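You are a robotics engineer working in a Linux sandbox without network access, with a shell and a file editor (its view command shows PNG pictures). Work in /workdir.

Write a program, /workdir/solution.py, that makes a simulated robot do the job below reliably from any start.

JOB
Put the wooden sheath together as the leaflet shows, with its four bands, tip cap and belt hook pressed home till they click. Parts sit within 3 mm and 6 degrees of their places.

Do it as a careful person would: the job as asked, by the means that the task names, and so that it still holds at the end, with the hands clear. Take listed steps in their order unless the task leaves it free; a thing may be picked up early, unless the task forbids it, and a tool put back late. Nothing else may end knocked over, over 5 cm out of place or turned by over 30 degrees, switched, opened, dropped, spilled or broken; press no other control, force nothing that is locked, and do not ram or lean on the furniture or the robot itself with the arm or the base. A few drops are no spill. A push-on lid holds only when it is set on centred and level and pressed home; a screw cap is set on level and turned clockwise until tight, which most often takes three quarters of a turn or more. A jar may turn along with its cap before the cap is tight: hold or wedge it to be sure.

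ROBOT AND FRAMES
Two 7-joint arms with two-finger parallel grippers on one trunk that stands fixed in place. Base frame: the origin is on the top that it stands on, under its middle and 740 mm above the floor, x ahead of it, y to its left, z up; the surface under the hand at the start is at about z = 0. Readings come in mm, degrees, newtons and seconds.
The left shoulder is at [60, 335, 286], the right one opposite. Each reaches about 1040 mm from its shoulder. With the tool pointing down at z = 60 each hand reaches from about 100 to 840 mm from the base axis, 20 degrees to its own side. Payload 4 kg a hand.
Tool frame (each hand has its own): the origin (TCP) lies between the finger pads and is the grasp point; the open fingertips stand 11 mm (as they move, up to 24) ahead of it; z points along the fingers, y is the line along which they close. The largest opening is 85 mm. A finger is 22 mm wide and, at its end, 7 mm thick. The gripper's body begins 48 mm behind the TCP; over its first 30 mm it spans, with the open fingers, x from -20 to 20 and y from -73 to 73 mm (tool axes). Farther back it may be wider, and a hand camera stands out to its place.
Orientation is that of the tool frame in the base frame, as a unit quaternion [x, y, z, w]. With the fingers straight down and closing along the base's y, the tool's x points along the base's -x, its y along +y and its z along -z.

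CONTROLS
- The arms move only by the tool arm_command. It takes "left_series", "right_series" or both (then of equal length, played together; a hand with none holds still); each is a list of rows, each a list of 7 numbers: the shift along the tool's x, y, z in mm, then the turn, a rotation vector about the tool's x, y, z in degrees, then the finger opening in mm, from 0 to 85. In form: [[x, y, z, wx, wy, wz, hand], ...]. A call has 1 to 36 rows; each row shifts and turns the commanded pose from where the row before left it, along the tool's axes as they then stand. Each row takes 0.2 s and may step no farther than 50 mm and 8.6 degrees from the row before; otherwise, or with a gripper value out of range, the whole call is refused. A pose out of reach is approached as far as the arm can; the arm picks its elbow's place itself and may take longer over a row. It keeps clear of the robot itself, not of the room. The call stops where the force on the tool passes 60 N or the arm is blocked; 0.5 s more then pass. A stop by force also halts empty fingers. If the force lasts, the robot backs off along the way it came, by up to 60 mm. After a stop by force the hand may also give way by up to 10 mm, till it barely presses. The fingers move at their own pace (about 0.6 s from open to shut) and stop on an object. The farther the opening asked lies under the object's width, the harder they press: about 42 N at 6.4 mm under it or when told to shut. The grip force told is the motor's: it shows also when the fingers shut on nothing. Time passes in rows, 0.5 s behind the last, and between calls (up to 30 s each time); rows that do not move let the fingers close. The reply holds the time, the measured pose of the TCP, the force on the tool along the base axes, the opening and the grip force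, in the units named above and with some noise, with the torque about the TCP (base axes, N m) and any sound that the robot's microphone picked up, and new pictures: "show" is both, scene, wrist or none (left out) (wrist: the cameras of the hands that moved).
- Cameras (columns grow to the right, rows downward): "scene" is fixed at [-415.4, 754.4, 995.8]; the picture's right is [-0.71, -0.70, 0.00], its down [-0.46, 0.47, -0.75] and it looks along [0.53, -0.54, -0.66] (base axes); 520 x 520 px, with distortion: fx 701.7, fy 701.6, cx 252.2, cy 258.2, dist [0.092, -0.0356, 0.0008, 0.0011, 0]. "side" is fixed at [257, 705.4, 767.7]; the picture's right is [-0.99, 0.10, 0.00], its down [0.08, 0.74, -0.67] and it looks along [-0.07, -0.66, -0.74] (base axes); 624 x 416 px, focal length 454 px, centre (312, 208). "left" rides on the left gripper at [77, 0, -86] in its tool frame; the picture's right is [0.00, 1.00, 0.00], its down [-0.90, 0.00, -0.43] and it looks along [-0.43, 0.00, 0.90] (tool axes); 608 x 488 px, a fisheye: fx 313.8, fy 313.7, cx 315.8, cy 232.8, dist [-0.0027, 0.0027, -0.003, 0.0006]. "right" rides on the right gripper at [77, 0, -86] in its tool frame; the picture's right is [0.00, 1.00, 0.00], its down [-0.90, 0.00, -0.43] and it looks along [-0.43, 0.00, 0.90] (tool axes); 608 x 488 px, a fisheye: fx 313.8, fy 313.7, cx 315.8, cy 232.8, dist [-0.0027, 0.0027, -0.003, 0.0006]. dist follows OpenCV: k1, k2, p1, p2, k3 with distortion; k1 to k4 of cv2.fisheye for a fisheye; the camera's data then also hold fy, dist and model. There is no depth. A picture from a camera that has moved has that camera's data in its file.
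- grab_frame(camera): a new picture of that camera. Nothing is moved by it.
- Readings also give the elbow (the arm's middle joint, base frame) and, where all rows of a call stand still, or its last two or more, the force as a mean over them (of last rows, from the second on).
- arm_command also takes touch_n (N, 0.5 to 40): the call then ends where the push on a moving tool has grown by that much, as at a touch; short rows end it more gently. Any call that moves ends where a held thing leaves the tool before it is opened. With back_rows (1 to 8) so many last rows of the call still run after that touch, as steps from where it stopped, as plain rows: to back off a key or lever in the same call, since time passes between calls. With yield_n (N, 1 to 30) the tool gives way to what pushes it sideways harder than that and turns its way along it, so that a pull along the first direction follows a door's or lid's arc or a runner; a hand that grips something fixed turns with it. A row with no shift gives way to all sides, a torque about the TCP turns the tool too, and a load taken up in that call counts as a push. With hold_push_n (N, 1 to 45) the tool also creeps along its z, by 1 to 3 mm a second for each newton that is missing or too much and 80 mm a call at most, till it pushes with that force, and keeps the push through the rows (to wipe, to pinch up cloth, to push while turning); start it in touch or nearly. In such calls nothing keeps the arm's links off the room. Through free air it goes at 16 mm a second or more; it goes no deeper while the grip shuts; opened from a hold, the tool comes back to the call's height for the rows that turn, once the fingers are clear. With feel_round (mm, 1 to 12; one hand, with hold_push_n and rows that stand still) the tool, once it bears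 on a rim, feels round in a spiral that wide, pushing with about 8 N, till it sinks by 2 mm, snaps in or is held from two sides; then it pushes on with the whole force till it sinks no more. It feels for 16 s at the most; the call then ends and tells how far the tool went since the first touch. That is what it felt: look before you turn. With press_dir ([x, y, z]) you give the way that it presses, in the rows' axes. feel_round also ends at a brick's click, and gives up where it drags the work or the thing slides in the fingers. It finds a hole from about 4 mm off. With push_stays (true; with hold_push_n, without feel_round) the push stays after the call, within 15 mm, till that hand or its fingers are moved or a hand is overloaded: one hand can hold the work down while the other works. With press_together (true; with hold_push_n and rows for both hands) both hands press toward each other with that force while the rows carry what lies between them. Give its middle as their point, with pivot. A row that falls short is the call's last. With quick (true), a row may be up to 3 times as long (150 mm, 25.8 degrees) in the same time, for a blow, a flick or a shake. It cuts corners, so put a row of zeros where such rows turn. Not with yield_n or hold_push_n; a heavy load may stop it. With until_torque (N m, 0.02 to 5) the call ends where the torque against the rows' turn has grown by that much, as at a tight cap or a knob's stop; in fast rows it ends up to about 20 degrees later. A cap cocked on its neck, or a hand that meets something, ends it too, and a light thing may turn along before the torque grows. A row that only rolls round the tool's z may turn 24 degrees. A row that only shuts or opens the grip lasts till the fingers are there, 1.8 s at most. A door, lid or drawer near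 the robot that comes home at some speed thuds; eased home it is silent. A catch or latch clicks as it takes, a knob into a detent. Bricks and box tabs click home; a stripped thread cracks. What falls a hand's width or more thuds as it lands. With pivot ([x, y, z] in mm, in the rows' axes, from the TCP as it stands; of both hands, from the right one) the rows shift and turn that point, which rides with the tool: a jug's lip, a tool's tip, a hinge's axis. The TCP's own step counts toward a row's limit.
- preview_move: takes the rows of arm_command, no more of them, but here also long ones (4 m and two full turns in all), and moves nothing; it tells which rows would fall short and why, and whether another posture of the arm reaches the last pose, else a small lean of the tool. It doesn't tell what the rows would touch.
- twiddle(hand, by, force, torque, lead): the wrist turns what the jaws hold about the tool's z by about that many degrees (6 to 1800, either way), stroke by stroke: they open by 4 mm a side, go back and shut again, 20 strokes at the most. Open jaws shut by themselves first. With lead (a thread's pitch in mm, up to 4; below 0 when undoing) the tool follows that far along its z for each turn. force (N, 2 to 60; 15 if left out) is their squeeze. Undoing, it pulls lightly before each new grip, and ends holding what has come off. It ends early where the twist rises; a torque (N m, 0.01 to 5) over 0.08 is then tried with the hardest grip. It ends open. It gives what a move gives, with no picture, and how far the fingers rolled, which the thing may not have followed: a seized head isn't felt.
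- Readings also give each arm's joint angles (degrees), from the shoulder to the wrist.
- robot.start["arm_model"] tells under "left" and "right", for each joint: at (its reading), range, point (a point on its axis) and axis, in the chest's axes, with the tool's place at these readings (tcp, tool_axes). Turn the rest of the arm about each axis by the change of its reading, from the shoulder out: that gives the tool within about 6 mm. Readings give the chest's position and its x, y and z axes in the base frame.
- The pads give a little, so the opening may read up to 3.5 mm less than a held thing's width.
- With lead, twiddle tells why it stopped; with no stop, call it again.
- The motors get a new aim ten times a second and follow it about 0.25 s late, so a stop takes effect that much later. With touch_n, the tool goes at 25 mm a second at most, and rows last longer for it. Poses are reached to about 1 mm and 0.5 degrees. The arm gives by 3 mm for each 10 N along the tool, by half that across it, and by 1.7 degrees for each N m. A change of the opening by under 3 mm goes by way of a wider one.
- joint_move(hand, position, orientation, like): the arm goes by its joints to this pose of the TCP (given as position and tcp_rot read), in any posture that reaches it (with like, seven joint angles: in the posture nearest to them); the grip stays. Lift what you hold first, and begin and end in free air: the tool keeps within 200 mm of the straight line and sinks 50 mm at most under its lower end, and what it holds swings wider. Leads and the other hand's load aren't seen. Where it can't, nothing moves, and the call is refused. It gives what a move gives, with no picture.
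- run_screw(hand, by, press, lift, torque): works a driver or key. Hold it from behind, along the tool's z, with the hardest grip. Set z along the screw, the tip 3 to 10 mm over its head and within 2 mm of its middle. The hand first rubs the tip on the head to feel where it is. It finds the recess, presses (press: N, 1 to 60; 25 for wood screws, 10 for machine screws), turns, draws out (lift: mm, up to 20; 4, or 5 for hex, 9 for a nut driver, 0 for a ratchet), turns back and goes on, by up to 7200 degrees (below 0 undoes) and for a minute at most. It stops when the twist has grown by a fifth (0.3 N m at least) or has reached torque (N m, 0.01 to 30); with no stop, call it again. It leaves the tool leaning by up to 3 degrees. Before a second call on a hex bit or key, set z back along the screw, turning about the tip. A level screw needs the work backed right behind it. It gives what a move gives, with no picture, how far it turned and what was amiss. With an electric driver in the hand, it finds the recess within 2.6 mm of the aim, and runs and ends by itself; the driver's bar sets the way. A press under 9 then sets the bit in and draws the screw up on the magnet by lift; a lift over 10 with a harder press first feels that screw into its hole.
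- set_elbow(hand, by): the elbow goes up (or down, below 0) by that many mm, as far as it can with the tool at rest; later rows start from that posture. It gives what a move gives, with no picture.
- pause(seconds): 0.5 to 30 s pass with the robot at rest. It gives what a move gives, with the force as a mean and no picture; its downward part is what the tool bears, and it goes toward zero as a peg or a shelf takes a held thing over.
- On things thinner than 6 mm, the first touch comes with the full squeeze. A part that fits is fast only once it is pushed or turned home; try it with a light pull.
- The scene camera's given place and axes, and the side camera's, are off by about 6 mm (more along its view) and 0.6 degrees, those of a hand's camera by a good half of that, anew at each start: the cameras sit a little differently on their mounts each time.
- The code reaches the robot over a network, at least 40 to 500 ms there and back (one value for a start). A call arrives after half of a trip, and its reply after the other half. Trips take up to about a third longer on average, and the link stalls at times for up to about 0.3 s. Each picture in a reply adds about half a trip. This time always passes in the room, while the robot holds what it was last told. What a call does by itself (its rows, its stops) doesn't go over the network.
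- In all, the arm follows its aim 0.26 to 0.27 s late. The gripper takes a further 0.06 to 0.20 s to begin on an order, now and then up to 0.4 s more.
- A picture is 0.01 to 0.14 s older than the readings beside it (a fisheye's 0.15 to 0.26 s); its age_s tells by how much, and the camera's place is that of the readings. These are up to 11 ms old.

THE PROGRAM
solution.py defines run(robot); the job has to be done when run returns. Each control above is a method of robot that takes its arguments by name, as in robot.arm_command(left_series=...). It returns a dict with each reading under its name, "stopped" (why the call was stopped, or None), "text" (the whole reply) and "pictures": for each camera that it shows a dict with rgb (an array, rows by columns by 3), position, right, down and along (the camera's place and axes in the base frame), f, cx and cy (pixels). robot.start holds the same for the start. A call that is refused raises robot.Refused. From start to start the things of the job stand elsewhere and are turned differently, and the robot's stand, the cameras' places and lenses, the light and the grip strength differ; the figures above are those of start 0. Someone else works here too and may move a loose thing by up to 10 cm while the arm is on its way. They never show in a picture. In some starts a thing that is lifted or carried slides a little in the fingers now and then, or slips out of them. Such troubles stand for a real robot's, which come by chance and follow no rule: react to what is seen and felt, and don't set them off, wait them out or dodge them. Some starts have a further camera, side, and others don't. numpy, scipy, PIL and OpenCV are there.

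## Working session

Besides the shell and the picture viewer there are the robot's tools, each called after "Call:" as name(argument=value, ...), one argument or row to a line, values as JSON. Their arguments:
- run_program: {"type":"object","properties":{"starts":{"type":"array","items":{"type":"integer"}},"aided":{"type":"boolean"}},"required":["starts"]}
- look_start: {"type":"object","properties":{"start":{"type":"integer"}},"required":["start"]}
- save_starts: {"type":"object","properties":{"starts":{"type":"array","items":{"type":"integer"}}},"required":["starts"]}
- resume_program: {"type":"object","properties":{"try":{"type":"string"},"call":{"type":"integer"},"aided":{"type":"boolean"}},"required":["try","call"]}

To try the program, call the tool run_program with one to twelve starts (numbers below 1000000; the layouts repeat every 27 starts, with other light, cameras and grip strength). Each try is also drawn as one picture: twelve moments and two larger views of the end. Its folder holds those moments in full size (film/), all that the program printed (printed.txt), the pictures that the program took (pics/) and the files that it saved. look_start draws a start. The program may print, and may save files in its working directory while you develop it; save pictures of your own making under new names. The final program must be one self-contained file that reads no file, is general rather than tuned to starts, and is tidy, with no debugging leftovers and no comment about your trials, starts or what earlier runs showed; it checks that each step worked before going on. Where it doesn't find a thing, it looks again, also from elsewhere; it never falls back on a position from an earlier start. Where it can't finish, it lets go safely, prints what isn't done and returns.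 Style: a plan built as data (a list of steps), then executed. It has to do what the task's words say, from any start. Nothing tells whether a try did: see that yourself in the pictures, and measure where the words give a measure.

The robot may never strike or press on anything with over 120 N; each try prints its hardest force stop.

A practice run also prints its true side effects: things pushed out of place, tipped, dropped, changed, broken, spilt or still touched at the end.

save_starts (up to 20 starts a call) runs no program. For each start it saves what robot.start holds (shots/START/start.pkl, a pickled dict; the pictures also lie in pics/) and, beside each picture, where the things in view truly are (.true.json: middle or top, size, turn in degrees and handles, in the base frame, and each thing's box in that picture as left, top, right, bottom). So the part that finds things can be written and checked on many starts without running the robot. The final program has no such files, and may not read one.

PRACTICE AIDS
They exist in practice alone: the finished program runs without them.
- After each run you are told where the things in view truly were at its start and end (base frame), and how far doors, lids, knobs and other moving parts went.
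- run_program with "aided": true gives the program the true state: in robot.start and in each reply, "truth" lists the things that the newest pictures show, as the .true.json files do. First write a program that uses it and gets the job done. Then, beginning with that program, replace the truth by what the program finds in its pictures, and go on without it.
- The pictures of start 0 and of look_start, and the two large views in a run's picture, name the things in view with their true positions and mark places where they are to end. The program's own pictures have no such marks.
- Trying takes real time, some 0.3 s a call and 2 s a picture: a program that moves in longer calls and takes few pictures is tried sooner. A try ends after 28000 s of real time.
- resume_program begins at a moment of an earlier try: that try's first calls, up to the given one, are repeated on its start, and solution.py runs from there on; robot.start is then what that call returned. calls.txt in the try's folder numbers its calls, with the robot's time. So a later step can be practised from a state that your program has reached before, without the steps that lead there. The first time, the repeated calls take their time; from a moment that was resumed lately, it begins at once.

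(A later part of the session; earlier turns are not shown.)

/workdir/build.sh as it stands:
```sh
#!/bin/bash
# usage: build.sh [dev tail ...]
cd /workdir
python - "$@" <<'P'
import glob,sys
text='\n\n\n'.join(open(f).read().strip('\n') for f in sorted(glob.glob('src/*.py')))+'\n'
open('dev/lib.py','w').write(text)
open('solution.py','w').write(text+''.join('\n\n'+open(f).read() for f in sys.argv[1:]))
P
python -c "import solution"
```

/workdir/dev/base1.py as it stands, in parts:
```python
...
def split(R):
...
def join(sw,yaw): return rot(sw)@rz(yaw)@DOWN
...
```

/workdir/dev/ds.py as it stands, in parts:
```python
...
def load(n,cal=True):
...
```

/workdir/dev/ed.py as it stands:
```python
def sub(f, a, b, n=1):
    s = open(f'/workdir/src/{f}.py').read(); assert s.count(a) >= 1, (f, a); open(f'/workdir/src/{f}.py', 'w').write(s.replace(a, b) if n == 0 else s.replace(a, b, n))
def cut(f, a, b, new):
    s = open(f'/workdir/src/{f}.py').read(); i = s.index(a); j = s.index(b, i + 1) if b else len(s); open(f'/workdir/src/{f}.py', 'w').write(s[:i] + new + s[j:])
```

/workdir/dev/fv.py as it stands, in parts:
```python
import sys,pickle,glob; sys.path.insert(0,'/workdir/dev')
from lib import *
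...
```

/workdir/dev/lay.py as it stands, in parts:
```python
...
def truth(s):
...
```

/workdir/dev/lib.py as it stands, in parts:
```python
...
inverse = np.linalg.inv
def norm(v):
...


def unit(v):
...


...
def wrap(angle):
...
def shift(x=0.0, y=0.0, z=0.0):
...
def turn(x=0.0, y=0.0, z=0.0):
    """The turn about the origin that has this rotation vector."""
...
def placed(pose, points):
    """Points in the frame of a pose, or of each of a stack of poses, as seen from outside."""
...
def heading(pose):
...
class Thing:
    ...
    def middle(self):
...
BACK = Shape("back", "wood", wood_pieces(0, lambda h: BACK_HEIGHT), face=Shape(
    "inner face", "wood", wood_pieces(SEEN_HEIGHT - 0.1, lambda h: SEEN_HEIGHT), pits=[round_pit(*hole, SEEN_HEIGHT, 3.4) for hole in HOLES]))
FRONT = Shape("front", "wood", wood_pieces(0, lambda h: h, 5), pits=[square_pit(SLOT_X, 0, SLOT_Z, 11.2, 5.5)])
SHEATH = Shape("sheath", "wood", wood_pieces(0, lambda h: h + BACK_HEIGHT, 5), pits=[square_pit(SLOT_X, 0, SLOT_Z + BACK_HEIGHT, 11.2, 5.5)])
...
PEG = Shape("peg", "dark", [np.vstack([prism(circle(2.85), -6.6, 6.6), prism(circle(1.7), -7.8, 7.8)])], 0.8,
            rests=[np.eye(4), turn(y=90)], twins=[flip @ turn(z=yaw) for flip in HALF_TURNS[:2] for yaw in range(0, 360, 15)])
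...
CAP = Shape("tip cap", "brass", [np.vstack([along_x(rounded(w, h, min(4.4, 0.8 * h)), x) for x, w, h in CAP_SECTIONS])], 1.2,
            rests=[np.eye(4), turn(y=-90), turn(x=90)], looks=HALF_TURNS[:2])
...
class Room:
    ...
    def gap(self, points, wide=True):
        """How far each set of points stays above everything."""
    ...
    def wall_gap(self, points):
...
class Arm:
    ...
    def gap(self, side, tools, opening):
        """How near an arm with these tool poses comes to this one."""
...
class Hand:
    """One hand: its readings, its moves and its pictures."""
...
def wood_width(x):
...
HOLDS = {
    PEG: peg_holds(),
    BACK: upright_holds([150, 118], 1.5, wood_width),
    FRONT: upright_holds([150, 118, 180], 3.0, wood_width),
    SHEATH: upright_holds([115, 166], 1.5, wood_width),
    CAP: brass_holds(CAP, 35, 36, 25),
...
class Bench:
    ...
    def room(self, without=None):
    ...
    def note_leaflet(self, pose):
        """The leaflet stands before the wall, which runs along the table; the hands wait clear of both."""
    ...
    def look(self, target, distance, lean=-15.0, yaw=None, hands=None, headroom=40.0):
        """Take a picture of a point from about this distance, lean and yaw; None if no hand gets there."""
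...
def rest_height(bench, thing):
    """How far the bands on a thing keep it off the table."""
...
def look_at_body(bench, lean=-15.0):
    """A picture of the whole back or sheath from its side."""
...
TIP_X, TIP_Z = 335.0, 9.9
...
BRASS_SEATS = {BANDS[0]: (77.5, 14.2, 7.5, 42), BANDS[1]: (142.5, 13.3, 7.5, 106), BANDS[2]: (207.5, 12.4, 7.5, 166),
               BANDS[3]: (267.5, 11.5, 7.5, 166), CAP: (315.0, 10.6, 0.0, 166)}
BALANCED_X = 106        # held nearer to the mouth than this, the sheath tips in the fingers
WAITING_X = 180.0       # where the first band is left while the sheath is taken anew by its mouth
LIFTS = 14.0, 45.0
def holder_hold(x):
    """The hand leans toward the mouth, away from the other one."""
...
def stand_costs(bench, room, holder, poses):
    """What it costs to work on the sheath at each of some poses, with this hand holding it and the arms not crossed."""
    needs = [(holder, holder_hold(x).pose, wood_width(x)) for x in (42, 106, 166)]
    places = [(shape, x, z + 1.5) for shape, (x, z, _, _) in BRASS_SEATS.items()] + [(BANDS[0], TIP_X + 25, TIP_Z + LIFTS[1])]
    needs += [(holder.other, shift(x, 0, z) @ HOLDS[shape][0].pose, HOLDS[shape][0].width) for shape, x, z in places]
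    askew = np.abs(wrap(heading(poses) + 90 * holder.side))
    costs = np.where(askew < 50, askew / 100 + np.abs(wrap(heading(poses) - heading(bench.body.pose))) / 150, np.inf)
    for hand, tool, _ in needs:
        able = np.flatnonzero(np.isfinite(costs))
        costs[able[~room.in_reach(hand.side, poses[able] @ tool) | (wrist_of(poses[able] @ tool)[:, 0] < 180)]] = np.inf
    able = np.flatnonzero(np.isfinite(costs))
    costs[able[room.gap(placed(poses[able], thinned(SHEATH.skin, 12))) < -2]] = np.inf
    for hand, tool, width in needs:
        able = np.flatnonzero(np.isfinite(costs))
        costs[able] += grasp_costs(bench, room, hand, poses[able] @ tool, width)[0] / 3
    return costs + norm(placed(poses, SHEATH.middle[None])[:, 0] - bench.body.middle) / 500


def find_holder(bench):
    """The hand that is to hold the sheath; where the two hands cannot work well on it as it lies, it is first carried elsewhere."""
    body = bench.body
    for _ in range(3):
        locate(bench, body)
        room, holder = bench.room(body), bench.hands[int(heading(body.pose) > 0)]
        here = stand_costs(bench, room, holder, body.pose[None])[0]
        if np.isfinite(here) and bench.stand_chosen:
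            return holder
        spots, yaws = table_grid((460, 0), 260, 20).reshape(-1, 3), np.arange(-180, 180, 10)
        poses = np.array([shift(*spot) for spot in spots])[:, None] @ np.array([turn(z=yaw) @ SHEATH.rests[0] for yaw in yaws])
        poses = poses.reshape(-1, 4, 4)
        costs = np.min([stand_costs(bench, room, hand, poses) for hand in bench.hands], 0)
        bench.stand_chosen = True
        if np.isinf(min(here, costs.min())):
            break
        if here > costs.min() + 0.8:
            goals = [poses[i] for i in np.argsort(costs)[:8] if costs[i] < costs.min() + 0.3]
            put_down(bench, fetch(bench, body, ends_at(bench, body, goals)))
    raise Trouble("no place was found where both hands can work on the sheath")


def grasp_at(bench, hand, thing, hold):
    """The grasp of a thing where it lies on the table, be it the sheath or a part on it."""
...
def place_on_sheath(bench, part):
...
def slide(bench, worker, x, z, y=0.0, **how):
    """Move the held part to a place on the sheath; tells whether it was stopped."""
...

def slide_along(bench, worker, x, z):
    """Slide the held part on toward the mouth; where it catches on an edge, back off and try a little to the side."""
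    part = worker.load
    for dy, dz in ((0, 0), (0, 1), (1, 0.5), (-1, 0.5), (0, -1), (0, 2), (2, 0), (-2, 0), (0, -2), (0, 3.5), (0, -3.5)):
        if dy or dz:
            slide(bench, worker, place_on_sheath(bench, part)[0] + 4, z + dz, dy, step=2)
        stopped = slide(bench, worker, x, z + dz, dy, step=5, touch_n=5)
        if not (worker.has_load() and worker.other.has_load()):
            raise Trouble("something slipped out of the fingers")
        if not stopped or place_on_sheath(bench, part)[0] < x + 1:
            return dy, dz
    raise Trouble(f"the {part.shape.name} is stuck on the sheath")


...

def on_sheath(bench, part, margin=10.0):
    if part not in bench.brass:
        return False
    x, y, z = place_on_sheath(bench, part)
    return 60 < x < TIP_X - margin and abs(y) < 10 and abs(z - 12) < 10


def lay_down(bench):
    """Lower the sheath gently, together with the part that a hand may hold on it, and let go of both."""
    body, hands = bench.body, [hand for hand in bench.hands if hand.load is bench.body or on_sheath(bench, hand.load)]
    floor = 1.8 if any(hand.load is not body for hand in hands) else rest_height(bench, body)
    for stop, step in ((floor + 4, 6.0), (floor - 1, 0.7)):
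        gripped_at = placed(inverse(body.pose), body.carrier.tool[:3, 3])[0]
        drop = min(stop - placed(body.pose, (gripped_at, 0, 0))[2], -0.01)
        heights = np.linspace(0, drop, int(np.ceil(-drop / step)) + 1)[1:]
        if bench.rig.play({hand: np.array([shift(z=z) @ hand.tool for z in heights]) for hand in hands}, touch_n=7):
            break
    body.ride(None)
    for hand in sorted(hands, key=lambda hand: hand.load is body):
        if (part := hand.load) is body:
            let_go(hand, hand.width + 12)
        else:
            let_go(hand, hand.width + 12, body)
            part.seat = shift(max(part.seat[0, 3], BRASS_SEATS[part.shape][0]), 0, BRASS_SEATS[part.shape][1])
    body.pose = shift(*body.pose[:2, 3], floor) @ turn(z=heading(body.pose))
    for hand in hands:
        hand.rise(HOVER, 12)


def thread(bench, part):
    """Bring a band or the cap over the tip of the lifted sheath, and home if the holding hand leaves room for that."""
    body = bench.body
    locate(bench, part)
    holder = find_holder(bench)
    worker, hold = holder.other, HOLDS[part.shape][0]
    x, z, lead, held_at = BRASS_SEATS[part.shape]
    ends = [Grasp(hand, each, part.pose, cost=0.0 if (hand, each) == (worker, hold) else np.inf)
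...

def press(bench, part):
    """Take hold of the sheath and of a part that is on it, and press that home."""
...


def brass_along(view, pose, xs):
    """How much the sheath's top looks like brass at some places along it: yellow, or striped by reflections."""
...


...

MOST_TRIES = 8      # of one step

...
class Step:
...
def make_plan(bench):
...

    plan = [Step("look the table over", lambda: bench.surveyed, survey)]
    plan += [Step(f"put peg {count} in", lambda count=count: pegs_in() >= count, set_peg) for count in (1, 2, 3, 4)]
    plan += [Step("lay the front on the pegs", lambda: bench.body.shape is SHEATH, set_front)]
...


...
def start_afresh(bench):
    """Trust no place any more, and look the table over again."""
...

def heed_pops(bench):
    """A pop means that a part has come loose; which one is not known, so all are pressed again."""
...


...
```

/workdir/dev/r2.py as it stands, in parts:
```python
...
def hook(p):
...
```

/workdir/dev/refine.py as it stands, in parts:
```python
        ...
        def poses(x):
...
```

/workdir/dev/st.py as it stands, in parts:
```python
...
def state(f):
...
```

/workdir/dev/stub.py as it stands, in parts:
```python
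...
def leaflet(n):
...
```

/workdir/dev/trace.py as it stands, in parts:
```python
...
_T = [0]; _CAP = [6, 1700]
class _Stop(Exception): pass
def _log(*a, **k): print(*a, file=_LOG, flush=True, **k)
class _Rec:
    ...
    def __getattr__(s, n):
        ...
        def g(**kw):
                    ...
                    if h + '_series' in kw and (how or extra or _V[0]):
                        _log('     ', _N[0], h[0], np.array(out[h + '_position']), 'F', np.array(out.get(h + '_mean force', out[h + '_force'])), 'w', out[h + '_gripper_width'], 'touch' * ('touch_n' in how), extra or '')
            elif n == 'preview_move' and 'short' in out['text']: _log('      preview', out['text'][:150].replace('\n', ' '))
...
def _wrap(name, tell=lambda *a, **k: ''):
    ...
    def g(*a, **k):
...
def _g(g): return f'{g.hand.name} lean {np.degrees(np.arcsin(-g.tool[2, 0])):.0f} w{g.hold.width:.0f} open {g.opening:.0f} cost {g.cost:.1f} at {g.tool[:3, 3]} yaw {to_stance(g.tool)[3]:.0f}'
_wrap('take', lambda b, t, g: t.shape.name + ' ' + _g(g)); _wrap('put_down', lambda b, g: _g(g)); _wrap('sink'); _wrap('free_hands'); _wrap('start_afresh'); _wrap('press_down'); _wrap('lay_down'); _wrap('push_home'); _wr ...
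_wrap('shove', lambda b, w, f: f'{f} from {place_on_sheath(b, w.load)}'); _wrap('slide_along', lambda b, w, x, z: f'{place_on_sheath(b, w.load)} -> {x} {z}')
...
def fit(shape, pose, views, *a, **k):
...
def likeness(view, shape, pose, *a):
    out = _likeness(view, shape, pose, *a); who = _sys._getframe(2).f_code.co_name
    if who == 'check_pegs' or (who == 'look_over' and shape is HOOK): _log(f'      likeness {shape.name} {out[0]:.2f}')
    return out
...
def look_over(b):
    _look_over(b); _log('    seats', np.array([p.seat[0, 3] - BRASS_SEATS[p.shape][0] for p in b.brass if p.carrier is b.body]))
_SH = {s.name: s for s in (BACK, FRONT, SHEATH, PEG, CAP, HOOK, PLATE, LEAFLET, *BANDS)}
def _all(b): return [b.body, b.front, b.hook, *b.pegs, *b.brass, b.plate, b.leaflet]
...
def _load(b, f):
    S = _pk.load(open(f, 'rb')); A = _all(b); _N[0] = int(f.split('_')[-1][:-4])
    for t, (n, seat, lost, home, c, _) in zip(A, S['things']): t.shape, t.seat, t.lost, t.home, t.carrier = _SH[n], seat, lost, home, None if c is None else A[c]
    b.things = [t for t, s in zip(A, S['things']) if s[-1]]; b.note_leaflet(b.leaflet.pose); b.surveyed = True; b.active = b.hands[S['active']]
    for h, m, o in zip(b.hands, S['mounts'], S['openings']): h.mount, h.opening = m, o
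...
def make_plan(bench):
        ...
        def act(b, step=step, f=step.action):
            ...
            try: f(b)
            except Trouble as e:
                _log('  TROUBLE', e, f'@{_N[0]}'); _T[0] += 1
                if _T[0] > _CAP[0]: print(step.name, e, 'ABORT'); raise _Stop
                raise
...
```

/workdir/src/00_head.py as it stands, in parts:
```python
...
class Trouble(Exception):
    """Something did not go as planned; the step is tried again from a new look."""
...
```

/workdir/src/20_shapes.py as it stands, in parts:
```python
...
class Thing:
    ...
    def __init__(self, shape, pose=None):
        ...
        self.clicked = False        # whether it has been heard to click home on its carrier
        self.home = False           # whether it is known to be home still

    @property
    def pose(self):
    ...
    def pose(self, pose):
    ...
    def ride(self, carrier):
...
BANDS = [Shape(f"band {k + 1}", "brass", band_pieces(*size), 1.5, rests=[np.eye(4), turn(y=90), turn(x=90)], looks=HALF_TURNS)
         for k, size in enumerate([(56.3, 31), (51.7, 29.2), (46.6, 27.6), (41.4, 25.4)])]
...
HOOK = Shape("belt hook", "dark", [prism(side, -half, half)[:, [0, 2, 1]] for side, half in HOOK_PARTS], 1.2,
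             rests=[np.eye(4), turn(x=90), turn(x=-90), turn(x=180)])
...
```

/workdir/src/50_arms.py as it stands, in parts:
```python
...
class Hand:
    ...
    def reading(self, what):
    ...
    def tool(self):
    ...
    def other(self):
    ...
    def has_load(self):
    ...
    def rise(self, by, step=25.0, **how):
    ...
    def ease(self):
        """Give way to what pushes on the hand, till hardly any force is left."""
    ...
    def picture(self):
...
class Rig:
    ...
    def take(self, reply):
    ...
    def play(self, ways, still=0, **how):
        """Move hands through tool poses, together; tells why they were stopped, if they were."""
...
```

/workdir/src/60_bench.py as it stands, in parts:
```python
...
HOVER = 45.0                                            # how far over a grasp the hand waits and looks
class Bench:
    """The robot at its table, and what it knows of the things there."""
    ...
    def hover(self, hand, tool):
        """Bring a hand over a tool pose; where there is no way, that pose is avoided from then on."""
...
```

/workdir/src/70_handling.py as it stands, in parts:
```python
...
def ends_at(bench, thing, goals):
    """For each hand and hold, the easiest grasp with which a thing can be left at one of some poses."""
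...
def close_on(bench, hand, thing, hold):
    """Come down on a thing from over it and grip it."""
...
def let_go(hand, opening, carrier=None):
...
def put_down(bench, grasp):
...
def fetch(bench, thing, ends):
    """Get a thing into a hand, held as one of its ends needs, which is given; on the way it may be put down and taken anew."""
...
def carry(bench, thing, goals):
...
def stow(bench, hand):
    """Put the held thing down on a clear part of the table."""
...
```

```bash
cd /workdir && for d in runs/02[5-9]_* runs/03*; do if grep -q "snap" $d/trace.txt 2>/dev/null; then echo "$d: $(awk '/^== /{s=$0} /heard: snap/{print s}' $d/trace.txt | cut -d@ -f1 | tr '\n' ';')"; fi; done; ls runs | tr '\n' ' '; for s in 4 5 8 3; do echo "--- $s"; awk '/== press band 1/,/== slide band 2/' runs/031_start$s/trace.txt | cut -c1-150 | grep -A30 push_home | head -24; done
```

```text
runs/031_start15: == slide band 2 on ;
runs/031_start4: == slide band 3 on ;== press band 3 home ;== slide tip cap on ;== put the belt hook in ;
runs/031_start5: == slide band 3 on ;== press band 3 home ;== press band 3 home ;== slide tip cap on ;
003_start14 004_start0 005_start0 006_start0 007_start0 008_start0 009_start0 010_start0 011_start0 012_start0 013_start0 014_start0 015_start0 016_start0 017_start0 018_start0 019_start0 020_start0 021_start0 022_start1 022_start2 022_start3 022_start4 022_start5 022_start6 023_start0 024_start0 024_start1 024_start8 025_start10 025_start11 025_start12 025_start13 025_start14 025_start2 025_start3 025_start4 025_start5 025_start6 025_start7 025_start9 026_start14 026_start15 026_start18 026_start6 026_start9 027_start13 028_start13 029_start13 029_start3 030_start1 030_start3 031_start0 031_start1 031_start10 031_start11 031_start15 031_start2 031_start3 031_start4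 031_start5 031_start6 031_start8 031_start9 --- 4
  push_home @358 
  slide_along @358 [175.8   0.6  14.2] -> 80.5 14.2
      359 r [354.3  90.5  28.7] F [-1.1 -1.3 -4.2] w 57.9 touch 
      360 r [354.5  90.6  28.9] F [-1.2 -1.3 -4.6] w 57.9  
      361 r [353.6  89.6  26.8] F [-0.5  0.6 -1.0] w 57.9  
  shove @361 6 from [82.1  1.0 12.9]
      362 r [353.6  98.0  26.9] F [ 0.3 -0.9 -1.3] w 57.9 touch ['row 16 (right hand): force']
      363 r [353.1  98.1  27.0] F [ 1.1 -1.2 -2.1] w 57.9  
      364 r [353.4  97.3  26.3] F [0.7 1.1 0.9] w 57.9  
  shove @364 -3 from [76.2  0.4 12.5]
      365 r [352.9  90.1  26.2] F [0.9 0.3 0.0] w 57.9 touch 
      366 r [353.0  90.2  26.1] F [ 0.5 -0.1 -0.3] w 57.9  
  shove @366 10 from [83.6  0.1 12.1]
      367 r [354.6 105.5  25.7] F [-0.2 -1.1 -0.7] w 57.9 touch ['row 29 (right hand): force']
      368 r [353.9 105.4  25.8] F [ 1.7  0.4 -1.8] w 57.9  
      369 r [354.2 105.5  25.5] F [ 1.7 -0.1 -0.4] w 57.9  
      370 r [354.4 105.4  25.4] F [ 1.1 -0.3 -0.1] w 57.9  
  shove @370 -3 from [73.3  0.3 12.9]
      371 r [354.7 104.2  25.1] F [-0.2  0.3 -1.3] w 57.9 touch ['row 5 (right hand): force']
      372 r [354.7 104.3  25.2] F [ 0.0  0.1 -0.4] w 57.9  
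  lay_down @372 
      373 l [355.1 144.1  29.2] F [-0.1  0.2 -1.3] w 57.3 touch 
      373 r [354.6 104.3  25.3] F [ 0.2 -0.3 -0.5] w 57.9 touch 
      374 l [355.6 144.1  27.3] F [ 0.4 -0.8  0.8] w 57.3 touch ['row 7 (left hand): force']
--- 5
  push_home @325 
  slide_along @325 [173.2  -0.4  13.7] -> 80.5 14.2
      326 r [352.4  72.2  29.5] F [-0.1 -2.2 -5.2] w 57.6 touch 
      327 r [352.3  72.6  29.9] F [ 0.3 -2.0 -5.6] w 57.6  
      328 r [352.3  71.9  27.4] F [ 1.7  0.4 -1.6] w 57.6  
      329 r [353.0  72.2  26.9] F [ 0.1 -0.3 -0.0] w 57.6  
  shove @329 6 from [83.1  0.2 11.7]
      330 r [353.6  82.4  26.7] F [ 0.8  1.5 -0.3] w 57.6 touch ['row 20 (right hand): force']
      331 r [353.6  82.4  26.5] F [ 0.9  2.5 -0.4] w 57.6  
      332 r [354.0  83.4  26.3] F [0.1 0.3 0.2] w 57.6  
  shove @332 -3 from [74.0  0.9 11.9]
      333 r [353.4  82.0  26.6] F [-0.2  0.2 -2.0] w 57.6 touch ['row 5 (right hand): force']
      334 r [353.5  82.1  26.4] F [ 0.2  0.1 -1.4] w 57.6  
  lay_down @334 
      335 l [354.2 123.7  30.2] F [ 0.0  1.1 -0.3] w 57.3 touch 
      335 r [353.8  82.5  26.4] F [-0.6 -1.0 -0.8] w 57.6 touch 
      336 l [354.0 123.3  27.0] F [-0.2 -0.2  2.7] w 57.3 touch ['row 8 (right hand): force']
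      336 r [353.6  82.1  24.4] F [ 0.0  0.1 -2.7] w 57.6 touch ['row 8 (right hand): force']
== slide band 2 on @340 t=567 cpu=42
== press band 1 home @521 t=918 cpu=48
    fit#47 confirm sheath support 0.83 d [-4.1  0.4  0.0] [-0.0  0.0 -0.2] at [364.3  52.3  16.5] -90.16 T [365  52  22] -90 0
    seats [-0.5  0.0  3.5 -1.0]
  take @528 sheath left lean 25 w58 open 74 cost 0.2 at [357.4 172.5  25.3] yaw -90
    fit#48 confirm sheath support 0.53 d [1.0 0.2 0.0] [-0.0  0.0 -0.1] at [364.5  51.3  16.5] -90.22 T [365  52  22] -90 0
--- 8
  push_home @377 
  slide_along @377 [184.5  -0.0  14.3] -> 80.5 14.2
      378 l [ 458.8 -179.2   28.8] F [ 0.6  0.8 -2.6] w 57.6 touch 
      379 l [ 458.7 -179.3   29.0] F [ 1.1  0.7 -3.5] w 57.6  
      380 l [ 459.7 -179.0   28.1] F [-0.8  0.0 -2.1] w 57.6  
      381 l [ 459.7 -178.9   27.6] F [-0.2 -0.2 -1.7] w 57.6  
      382 l [ 459.1 -179.3   26.7] F [ 0.1 -0.2  1.0] w 57.6  
  shove @382 6 from [80.0 -0.2 12.4]
      383 l [ 457.8 -182.3   26.2] F [ 2.3  0.1 -1.0] w 57.6 touch ['row 12 (left hand): force']
      384 l [ 457.8 -182.5   26.3] F [ 1.4  0.0 -0.5] w 57.6  
  shove @384 -3 from [79.2  0.4 12.3]
      385 l [ 460.5 -176.4   26.0] F [ 0.0 -0.1 -0.1] w 57.6 touch 
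      386 l [ 460.5 -176.4   26.1] F [-0.1  0.1 -0.0] w 57.6  
  shove @386 10 from [86.0  0.2 12.2]
      387 l [ 456.5 -188.5   25.7] F [ 1.5 -0.7 -1.5] w 57.6 touch ['row 29 (left hand): force']
      388 l [ 456.2 -188.4   25.5] F [ 2.4 -1.0 -1.1] w 57.6  
      389 l [ 456.9 -189.0   25.8] F [ 0.6 -0.6 -1.9] w 57.6  
      390 l [ 457.2 -188.8   24.7] F [ 0.0  0.3 -0.0] w 57.6  
  shove @390 -3 from [78.7  0.3 12.5]
      391 l [ 459.9 -182.1   24.4] F [-0.3 -0.2  0.8] w 57.6 touch 
      392 l [ 460.0 -182.2   24.5] F [-0.2 -0.2  0.9] w 57.6  
  shove @392 14 from [85.5  0.0 12.3]
      393 l [ 456.0 -195.7   24.8] F [ 0.3 -0.2 -0.9] w 57.6 touch ['row 35 (left hand): force']
      394 l [ 456.0 -195.7   24.8] F [ 0.4  0.2 -1.5] w 57.6  
--- 3
```

```bash
cd /workdir && cat > /tmp/e3.py <<'P'
import sys; sys.path.insert(0,'/workdir/dev')
from ed import *
sub('80_banding','''    needs = [(holder, holder_hold(x).pose, wood_width(x)) for x in (42, 106, 166)]
    places = [(shape, x, z + 1.5) for shape, (x, z, _, _) in BRASS_SEATS.items()] + [(BANDS[0], TIP_X + 25, TIP_Z + LIFTS[1])]
''','''    needs = [(holder, holder_hold(x).pose, wood_width(x)) for x in (42, 106, 166)]
    places = [(shape, x, z + 1.5) for shape, (x, z, _, _) in BRASS_SEATS.items()] + [(BANDS[0], TIP_X + 25, TIP_Z + LIFTS[1])]
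''')
sub('80_banding','''            goals = [poses[i] for i in np.argsort(costs)[:8] if costs[i] < costs.min() + 0.3]
            put_down(bench, fetch(bench, body, ends_at(bench, body, goals)))
''','''            carry(bench, body, [poses[i] for i in np.argsort(costs)[:8] if costs[i] < costs.min() + 0.3])
''')
cut('80_banding','def slide_along','def on_sheath','''def check_loads(bench):
    if not all(hand.has_load() for hand in bench.hands):
        raise Trouble("something slipped out of the fingers")


def slide_along(bench, worker, x, z):
    """Slide the held part along the sheath; where it catches on an edge, back off and try a little to the side."""
    part = worker.load
    way = np.sign(x - place_on_sheath(bench, part)[0])
    for dy, dz in ((0, 0), (0, 1), (1, 0.5), (-1, 0.5), (0, -1), (0, 2), (2, 0), (-2, 0), (0, -2), (0, 3.5), (0, -3.5)):
        if dy or dz:
            slide(bench, worker, place_on_sheath(bench, part)[0] - 4 * way, z + dz, dy, step=2)
        stopped = slide(bench, worker, x, z + dz, dy, step=5, touch_n=5)
        check_loads(bench)
        if not stopped or (x - place_on_sheath(bench, part)[0]) * way < 1:
            return
    raise Trouble(f"the {part.shape.name} is stuck on the sheath")


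def shove(bench, worker, force):
    """Push the held part toward the mouth till it resists with this force, or pull if that is below 0; tells whether it resisted."""
    worker.ease()
    way = -np.sign(force) * bench.body.pose[:3, 0]
    stopped = worker.move(shift(*(1.3 * abs(force) + (10 if force > 0 else 3)) * way) @ worker.tool, 0.8, touch_n=abs(force))
    check_loads(bench)
    return bool(stopped)


def push_home(bench, worker):
    """Press the held part against its seat till it clicks, and let go of it; one that has clicked before need only stand a light pull."""
    part, rig, clicks = worker.load, bench.rig, bench.rig.clicks
    x, z, _, _ = BRASS_SEATS[part.shape]
    if place_on_sheath(bench, part)[0] > x + 5:
        slide_along(bench, worker, x + 4, z)
    for force in (6, 9):
        if rig.clicks == clicks:
            shove(bench, worker, force)
        if rig.clicks > clicks or (part.clicked and shove(bench, worker, -3)):
            let_go(worker, worker.width + 12, bench.body)
            part.seat, part.clicked, part.home = shift(x, 0, z), True, True
            return


''')
cut('80_banding','def lay_down','def thread','''def lay_down(bench):
    """Lower the sheath gently to where it lay, together with the part that a hand may hold on it, and draw both hands clear."""
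    body, hands = bench.body, [hand for hand in bench.hands if hand.load is bench.body or on_sheath(bench, hand.load)]
    floor = 1.8 if any(hand.load is not body for hand in hands) else rest_height(bench, body)
    back = np.clip((body.carrier.grasp.pose - body.pose)[:2, 3], -10, 10)
    for aside, stop, step in ((back, floor + 4, 6.0), ((0, 0), floor - 1, 0.7)):
        gripped_at = placed(inverse(body.pose), body.carrier.tool[:3, 3])[0]
        move = np.r_[aside, min(stop - placed(body.pose, (gripped_at, 0, 0))[2], -0.01)]
        steps = np.linspace(0, move, int(np.ceil(norm(move) / step)) + 1)[1:]
        if bench.rig.play({hand: np.array([shift(*each) @ hand.tool for each in steps]) for hand in hands}, touch_n=7):
            break
    body.ride(None)
    for hand in sorted(hands, key=lambda hand: hand.load is body):
        if (part := hand.load) is body:
            let_go(hand, hand.width + 12)
        else:
            let_go(hand, hand.width + 12, body)
            part.seat = shift(max(part.seat[0, 3], BRASS_SEATS[part.shape][0]), 0, BRASS_SEATS[part.shape][1])
    body.pose = shift(*body.pose[:2, 3], floor) @ turn(z=heading(body.pose))
    rise_together(bench, [hand for hand in bench.hands if hand in hands or not hand.load], HOVER, 12)


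def rise_together(bench, hands, by, step):
    heights = np.linspace(0, by, int(np.ceil(by / step)) + 1)[1:]
    bench.rig.play({hand: np.array([shift(z=z) @ hand.tool for z in heights]) for hand in hands}, still=1)


''')
cut('80_banding','def press(','def brass_along','''def take_both(bench, part, held_at, height):
    """Take hold of the sheath and of a part that is on it, and lift them; gives the hand that has the part."""
    body, holder = bench.body, find_holder(bench)
    worker, hold = holder.other, HOLDS[part.shape][0]
    look_over(bench)
    if part.carrier is not body:
        raise Trouble(f"the {part.shape.name} is not on the sheath")
    take(bench, body, grasp_at(bench, holder, body, holder_hold(held_at)))
    worker.grasp = grasp_at(bench, worker, part, hold)
    worker.opening = worker.grasp.opening
    bench.hover(worker, worker.grasp.tool)
    close_on(bench, worker, part, hold)
    part.ride(worker)
    worker.load, worker.gripped = part, worker.width
    rise_together(bench, bench.hands, height, min(height / 2, 6))
    check_loads(bench)
    return worker


def press(bench, part):
    """Press home a part that is on the sheath; one that will not click is taken off again."""
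    x, z, _, held_at = BRASS_SEATS[part.shape]
    worker = take_both(bench, part, held_at, 1.5)
    push_home(bench, worker)
    if not part.home:
        slide_along(bench, worker, max(x + 4, WAITING_X), z)
    lay_down(bench)
    if not part.home:
        take_off(bench, part)


def take_off(bench, part):
    """A part fits only one way round, which does not show; so put it aside, to be threaded the next way."""
    _, z, lead, held_at = BRASS_SEATS[part.shape]
    worker = take_both(bench, part, max(held_at, BALANCED_X), LIFTS[1])
    slide_along(bench, worker, TIP_X + lead + 15, z)
    lay_down(bench)
    stow(bench, worker)
    part.pose = part.pose @ part.shape.looks[-1 - part.turnings % 2]
    part.clicked, part.turnings = False, part.turnings + 1


''')
sub('20_shapes','''        self.home = False           # whether it is known to be home still
''','''        self.home = False           # whether it is known to be home still
        self.turnings = 0           # how often it was turned round because it did not fit
''')
# ---- plan
sub('90_plan','''    plan = [Step("look the table over", lambda: bench.surveyed, survey)]
''','''    plan = [Step("look the table over", lambda: bench.surveyed, survey),
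            Step("make room for the fingers", lambda: not bench.blocked, make_room)]
''')
cut('90_plan','def heed_pops',None,'''def heed_pops(bench, pops):
    """A pop means that some part has come loose, so the parts are pressed again till a click has made up for it."""
    clicked = [part for part in (*bench.brass, bench.hook) if part.clicked]
    all_fast = bench.rig.clicks - bench.rig.pops == len(clicked)
    for part in clicked:
        part.home = all_fast or (part.home and bench.rig.pops == pops)
    bench.inspected &= bench.rig.pops == pops


def attempt(bench, name, action):
    """Tells whether an action went through without trouble."""
    try:
        action(bench)
    except Exception as trouble:
        print(f"{name}: {trouble}")
        return False
    return True


def run(robot):
    bench, failures = Bench(robot), 0
    plan = make_plan(bench)
    while (step := next((step for step in plan if not step.done()), None)) and step.tries < MOST_TRIES:
        step.tries, pops = step.tries + 1, bench.rig.pops
        if attempt(bench, step.name, step.action):
            failures *= step.action is make_room
        else:
            failures += 1
            attempt(bench, "free the hands", free_hands) or attempt(bench, "free the hands", free_hands)
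            if failures % 3 == 0:
                start_afresh(bench)
        heed_pops(bench, pops)
    for hand in bench.hands:
        hand.rise(max(150 - hand.tool[2, 3], 0))
    left = [step.name for step in plan if not step.done()]
    print("Not done: " + ", ".join(left) if left else "The sheath is put together.")
''')
sub('90_plan','MOST_TRIES = 8 ','MOST_TRIES = 10')
P
python /tmp/e3.py && python - <<'P'
s=open('/workdir/dev/trace.py').read()
s=s.replace("class _Stop(Exception)","class _Stop(BaseException)")
s=s.replace("_wrap('lay_down');","_wrap('lay_down'); _wrap('take_off'); _wrap('stow');")
s=s.replace("""who = _sys._getframe(2).f_code.co_name
    if who == 'check_pegs' or (who == 'look_over' and shape is HOOK)""","""who = _sys._getframe(2).f_code.co_name
    if who == 'look_over' and shape is HOOK""")
s=s.replace("'w', out[h + '_gripper_width'],","'T', (100 * np.array(out[h + '_ft_torque'])).round().astype(int), 'w', out[h + '_gripper_width'],")
s=s.replace("t.shape, t.seat, t.lost, t.home, t.carrier = _SH[n], seat, lost, home, None if c is None else A[c]","t.shape, t.seat, t.lost, t.home, t.clicked, t.carrier = _SH[n], seat, lost, home, home, None if c is None else A[c]")
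s=s.replace("b.surveyed = True; b.active","b.rig.clicks = sum(t.home for t in A); b.stand_chosen = any(t.carrier is b.body for t in b.brass); b.surveyed = True; b.active")
s=s.replace("""            except Trouble as e:
                _log('  TROUBLE', e, f'@{_N[0]}'); _T[0] += 1
""","""            except Exception as e:
                _log('  TROUBLE', e, f'@{_N[0]}'); _T[0] += 1
                if not isinstance(e, Trouble): import traceback; _log(traceback.format_exc())
""")
s=s.replace("_SH = {s.name","""_count_pegs = count_pegs
def count_pegs(b):
    _count_pegs(b); _log('    pegs', [p.carrier is b.body for p in b.pegs])
_SH = {s.name""")
open('/workdir/dev/trace.py','w').write(s)
P
cat > dev/x2.py <<'P'
_RESUME = '/workdir/runs/031_start15/state_352.pkl'
def _torque_ease(h):
    for _ in range(5):
        h.move(h.tool, still=2); T = h.reading('ft_torque'); F = h.reading('mean force')
        if norm(T) < 0.05 and norm(F) < 1.5: return
        c = h.load.middle; T = T - np.cross(c - h.tool[:3, 3], F) / 1000
        h.move(shift(*0.5 * F) @ shift(*c) @ turn(*np.clip(5 * T, -1, 1)) @ shift(*-c) @ h.tool, 1.0, still=2)
def make_plan(bench, f=make_plan):
    plan = f(bench); part = bench.brass[0]
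    def exp(b):
        w = take_both(b, part, 42, 1.5); _V[0] = 1
        slide_along(b, w, 82, 14.2)
        for k, force in enumerate((6, 9, 9, 13, 17)):
            if k >= 2: _torque_ease(w)
            shove(b, w, force)
            for h in b.hands: fit(h.load.shape, h.load.pose, [h.picture()], (0.5, 0.03, 0.1, 0.03, 1.0, 0.1), others=[h.other.load], axes=h.tool)
            if b.rig.clicks: break
            shove(b, w, -3)
        let_go(w, 70, b.body); lay_down(b); look_over(b)
        raise _Stop
    return [Step('exp', lambda: False, exp)]
P
./build.sh dev/trace.py dev/x2.py; sed -n 350,356p runs/031_start15/calls.txt | cut -c1-100
```

```text
350 644.8 s arm_command
351 646.6 s arm_command
352 648.3 s arm_command
353 648.9 s preview_move
354 652.8 s arm_command
355 654.5 s arm_command
356 655.0 s preview_move
```

```bash
cd /workdir/dev && cat > kin.py <<'P'
"""kinematic rehearsal of the whole plan: kin.py MODE seeds..."""
import sys,pickle,glob,time,io,contextlib; sys.path.insert(0,'/workdir/dev')
import lib as L
from stub import *
class KS(Stub):
    def __init__(s,n):
        super().__init__(n); s.minw={'left':0,'right':0}; s.state.update({'text':'','stopped':None}); s.calls=0
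        for h in s.minw: s.state[h+'_mean force']=[0,0,0]
    def arm_command(s,**kw):
        st=super().arm_command(**kw); s.calls+=1
        for h in s.minw:
            if h+'_series' in kw:
                if st[h+'_gripper_width']>s.minw[h]: s.minw[h]=0
                st[h+'_gripper_width']=max(st[h+'_gripper_width'],s.minw[h])
        return st
    def set_elbow(s,**kw): return s.state
def rest_pose(shape,c,yaw,k=0,floor=0): return shift(c[0],c[1],floor)@turn(z=yaw)@shape.rests[k]
def lay_out(b,n,rng,mode):
    T=truth(n); b.note_leaflet(leaflet(n)); d=90*round(heading(b.leaflet.pose)/90); near=lambda y:d+wrap(2*(y-d))/2
    pegs=list(b.pegs)
    for t in T:
        nm,c,y=t['name'],t['centre'],t['yaw']
        if 'back' in nm: b.body.pose=rest_pose(BACK,c,near(y+14))
        elif 'front' in nm: b.front.pose=rest_pose(FRONT,c,near(y))
        elif 'peg' in nm: pegs.pop().pose=rest_pose(PEG,c,y+100,int(t['tilt']>45),11*(c[2]>15))
        elif 'band' in nm: k={58:0,53:1,48:2,43:3}[int(max(t['size']))]; b.brass[k].pose=rest_pose(BANDS[k],c,near(y+38*(k==3)))
        elif 'cap' in nm: b.brass[4].pose=rest_pose(CAP,c,near(y+12))
        elif 'hook' in nm: b.hook.pose=rest_pose(HOOK,c,y+180*rng.integers(2),int(t['tilt']>45))
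    fs=sorted(glob.glob(f'/workdir/runs/0[23]*_start{n}/state_*'))
    if fs:
        S=pickle.load(open(sorted([f for f in fs if f.split('/')[-2]==fs[-1].split('/')[-2]],key=lambda s:int(s.split('_')[-1][:-4]))[0],'rb'))['things']
        if S[12][1] is not None: b.plate.pose=S[12][1]
        if norm(S[0][1][:3,3]-b.body.pose[:3,3])<25: b.body.pose=S[0][1]
    def free(t,pose): r=b.room(t); P=placed(pose,t.shape.skin); return r.gap(P,False)>-0.5 and r.wall_gap(P).min()>20 and P[:,0].min()>0
    if b.plate.lost:
        for _ in range(50):
            p=shift(*b.body.pose[:2,3])@turn(z=d)@shift(-95+rng.normal()*15,58+rng.normal()*10)@turn(z=90)
            if free(b.plate,p): b.plate.pose=p; break
    for p in pegs:
        while True:
            q=b.body.pose@shift(rng.uniform(-150,200),rng.uniform(-120,200))@PEG.rests[0]
            if free(p,q): p.pose=q; break
    note=''
    if mode:
        for t in rng.choice([b.body,b.front,b.hook,*b.pegs,*b.brass],3,replace=False):
            if t is b.body and any(p.middle[2]>15 for p in b.pegs): continue
            for _ in range(50):
                c=t.middle+np.r_[unit(rng.normal(size=2))*rng.uniform(20,100),0]
                if mode==1: q=rest_pose(t.shape,c,heading(t.pose)+rng.uniform(-40,40)) if t.shape is not PEG else rest_pose(PEG,c,0)
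                else:
                    c=c+(np.array([400,0,0])-c)*rng.uniform()*(t.shape.colour!='wood')
                    q=rest_pose(t.shape,c,rng.uniform(-180,180) if t.shape.colour!='wood' else heading(t.pose)+rng.uniform(-30,30),rng.integers(len(t.shape.rests)))
                    q=q@shift(*t.shape.middle)@t.shape.looks[rng.integers(len(t.shape.looks))]@shift(*-t.shape.middle)
                if free(t,q): t.pose=q; note+=f' {t.shape.name}@{t.middle.round().astype(int).tolist()}'; break
    return note
LOG=[]; real={k:getattr(L,k) for k in('close_on','take','put_down','make_plan')}
def close_on(b,h,t,hold): b.rig.robot.minw[h.name]=hold.width; real['close_on'](b,h,t,hold)
def shove(b,w,f): b.rig.clicks+=1; return True
def take(b,t,g): real['take'](b,t,g); LOG.append((t.shape.name,g))
def afresh(b): b.stand_chosen=False
def look_at(b): L.look_at_body(b)
def press_down(h,f): h.rig.clicks+=1
L.close_on,L.shove,L.take,L.start_afresh,L.look_over,L.press_down=close_on,shove,take,afresh,look_at,press_down
L.confirm=L.look_in_hand=lambda *a:None; L.Hand.picture=lambda h:True; L.count_pegs=lambda b:L.look_at_body(b,30)
def rehearse(seed,mode,verbose=False):
    n=seed%27; rng=np.random.default_rng(seed); robot=KS(n); LOG.clear(); info={}
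    def survey(b):
        info['b']=b; info['note']=lay_out(b,n,rng,mode); b.surveyed=True
        for t in [b.hook,*b.pegs,*b.brass]:
            if not(b.look(t.middle,175) or b.look(t.middle,260)): print('no look',t.shape.name,t.middle)
    L.survey=survey; L.MOST_TRIES=4; t0=time.time(); out=io.StringIO()
    with contextlib.redirect_stdout(sys.stdout if verbose else out): L.run(robot)
    import collections; c=collections.Counter(n for n,_ in LOG)
    lines=[l[:60] for l in out.getvalue().strip().split('\n') if 'put together' not in l]
    print(seed,n,'OK ' if 'put together' in out.getvalue() else 'FAIL',f'{time.time()-t0:.0f}s rows {robot.rows} takes',' '.join(f'{c[s.name]}' for s in(PEG,BACK,FRONT,SHEATH,*BANDS,CAP,HOOK)),f'worst {max(g.cost for _,g in LOG):.1f}',list(dict.fromkeys(lines)),info['note'] if lines else '',flush=True)
    return info['b']
if __name__=='__main__':
    for s in sys.argv[2:]: rehearse(int(s),int(sys.argv[1]))
P
export OMP_NUM_THREADS=1 OPENBLAS_NUM_THREADS=1; time python kin.py 0 0 6
```

```text
Traceback (most recent call last):
  File "/workdir/dev/kin.py", line 78, in <module>
    for s in sys.argv[2:]: rehearse(int(s),int(sys.argv[1]))
                           ~~~~~~~~^^^^^^^^^^^^^^^^^^^^^^^^^
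  File "/workdir/dev/kin.py", line 75, in rehearse
    print(seed,n,'OK ' if 'put together' in out.getvalue() else 'FAIL',f'{time.time()-t0:.0f}s rows {robot.rows} takes',' '.join(f'{c[s.name]}' for s in(PEG,BACK,FRONT,SHEATH,*BANDS,CAP,HOOK)),f'worst {max(g.cost for _,g in LOG):.1f}',list(dict.fromkeys(lines)),info['note'] if lines else '',flush=True)
                                                                                                                                                                                                          ~~~^^^^^^^^^^^^^^^^^^^^^^^
ValueError: max() iterable argument is empty

real	0m4.499s
user	0m4.157s
sys	0m0.283s
```

```bash
cd /workdir/dev && export OMP_NUM_THREADS=1 OPENBLAS_NUM_THREADS=1; sed -i 's/max(g.cost for _,g in LOG)/max([0]+[g.cost for _,g in LOG])/' kin.py; time python kin.py 0 0
```

```text
0 0 FAIL 3s rows 399 takes 0 0 0 0 0 0 0 0 0 0 worst 0.0 ['put peg 1 in: the fingers hold 0 mm of the peg, not 6', 'put peg 1 in: no way was found to move the peg', 'make room for the fingers: the fingers hold 0 mm of the back', 'Not done: put peg 1 in, put peg 2 in, put peg 3 in, put peg '] 
real	0m4.507s
user	0m4.303s
sys	0m0.196s
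```

```bash
cd /workdir/dev && export OMP_NUM_THREADS=1 OPENBLAS_NUM_THREADS=1; sed -i '/if st\[h+._gripper_width.\]>s.minw/d' kin.py; sed -i 's/^def shove(b,w,f)/real["let_go"]=L.let_go\ndef let_go(h,*a): h.rig.robot.minw[h.name]=0; real["let_go"](h,*a)\nL.let_go=let_go\ndef shove(b,w,f)/' kin.py; time python kin.py 0 0 6
```

```text
0 0 OK  24s rows 2283 takes 6 1 1 7 1 2 2 2 2 1 worst 1.2 ['put peg 4 in: no way was found to move the peg'] 
6 6 OK  19s rows 2315 takes 5 1 1 7 1 2 2 2 2 1 worst 1.4 ['put peg 4 in: no way was found to move the peg'] 
real	0m43.945s
user	0m42.808s
sys	0m1.120s
```

```bash
cd /workdir/dev && export OMP_NUM_THREADS=1 OPENBLAS_NUM_THREADS=1; (python kin.py 0 $(seq 0 26) > /tmp/kin0.txt 2>&1; python kin.py 2 $(seq 200 226) > /tmp/kin2.txt 2>&1) & (python kin.py 1 $(seq 100 153) > /tmp/kin1.txt 2>&1) & sleep 1
```

```text
(no output)
```

Call:
resume_program(
  try="031_start15",
  call=352,
  aided=true,
)

```text
start 15: the program ran to its end; ended at 2561 s after 1116 calls; force stops 0; side effects: none; picture: runs/032_start15/film.png
truly, at the start (base frame, mm): sheath back middle [245.0, -7.0, 6.0], turned -102.0 degrees; carved sheath front middle [347.0, -89.0, 9.0], turned -92.0 degrees; sheath peg middle [139.0, 4.0, 8.0], turned -169.0 degrees; sheath peg middle [117.0, 269.0, 8.0], turned -90.0 degrees; sheath peg middle [410.0, -93.0, 8.0], turned 80.0 degrees; brass band middle [393.0, -383.0, 16.0], turned 130.0 degrees; brass band middle [191.0, -258.0, 15.0], turned -78.0 degrees; brass band middle [150.0, -383.0, 14.0], turned -109.0 degrees; brass band middle [261.0, -237.0, 13.0], turned -148.0 degrees; brass tip cap middle [137.0, -481.0, 12.0], turned 106.0 degrees; belt hook middle [60.0, 85.0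, 14.0], turned -149.0 degrees; sheath leaflet middle [567.0, 13.0, 133.0], turned -80.0 degrees
truly, at the end (base frame, mm): sheath back middle [254.0, -11.0, 6.0], turned -105.0 degrees; carved sheath front middle [360.0, -41.0, 11.0], turned -90.0 degrees; sheath peg middle [261.0, 119.0, 12.0], turned 109.0 degrees; sheath peg middle [380.0, 196.0, 8.0], turned 11.0 degrees; sheath peg middle [113.0, 269.0, 3.0], turned -81.0 degrees; sheath peg middle [256.0, -74.0, 19.0], turned 65.0 degrees; brass band middle [353.0, -58.0, 16.0], turned -82.0 degrees; brass band middle [191.0, -258.0, 15.0], turned -78.0 degrees; brass band middle [196.0, -312.0, 14.0], turned 76.0 degrees; brass band middle [261.0, -237.0, 13.0], turned -148.0 degrees; brass tip cap middle [137.0, -481.0, 12.0], turned 106.0 degrees; belt hook middle [60.0, 85.0, 14.0], turned -149.0 degrees; sheath leaflet middle [567.0, 13.0, 133.0], turned -80.0 degrees
exp: the sheath is not where it was
exp: the sheath is nowhere to be seen
exp: the sheath is nowhere to be seen
exp: the sheath is nowhere to be seen
exp: the sheath is nowhere to be seen
exp: the sheath is nowhere to be seen
exp: the sheath is nowhere to be seen
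exp: the sheath is nowhere to be seen
exp: the sheath is nowhere to be seen
exp: the sheath is nowhere to be seen
Not done: exp
cpu 175 heard
```

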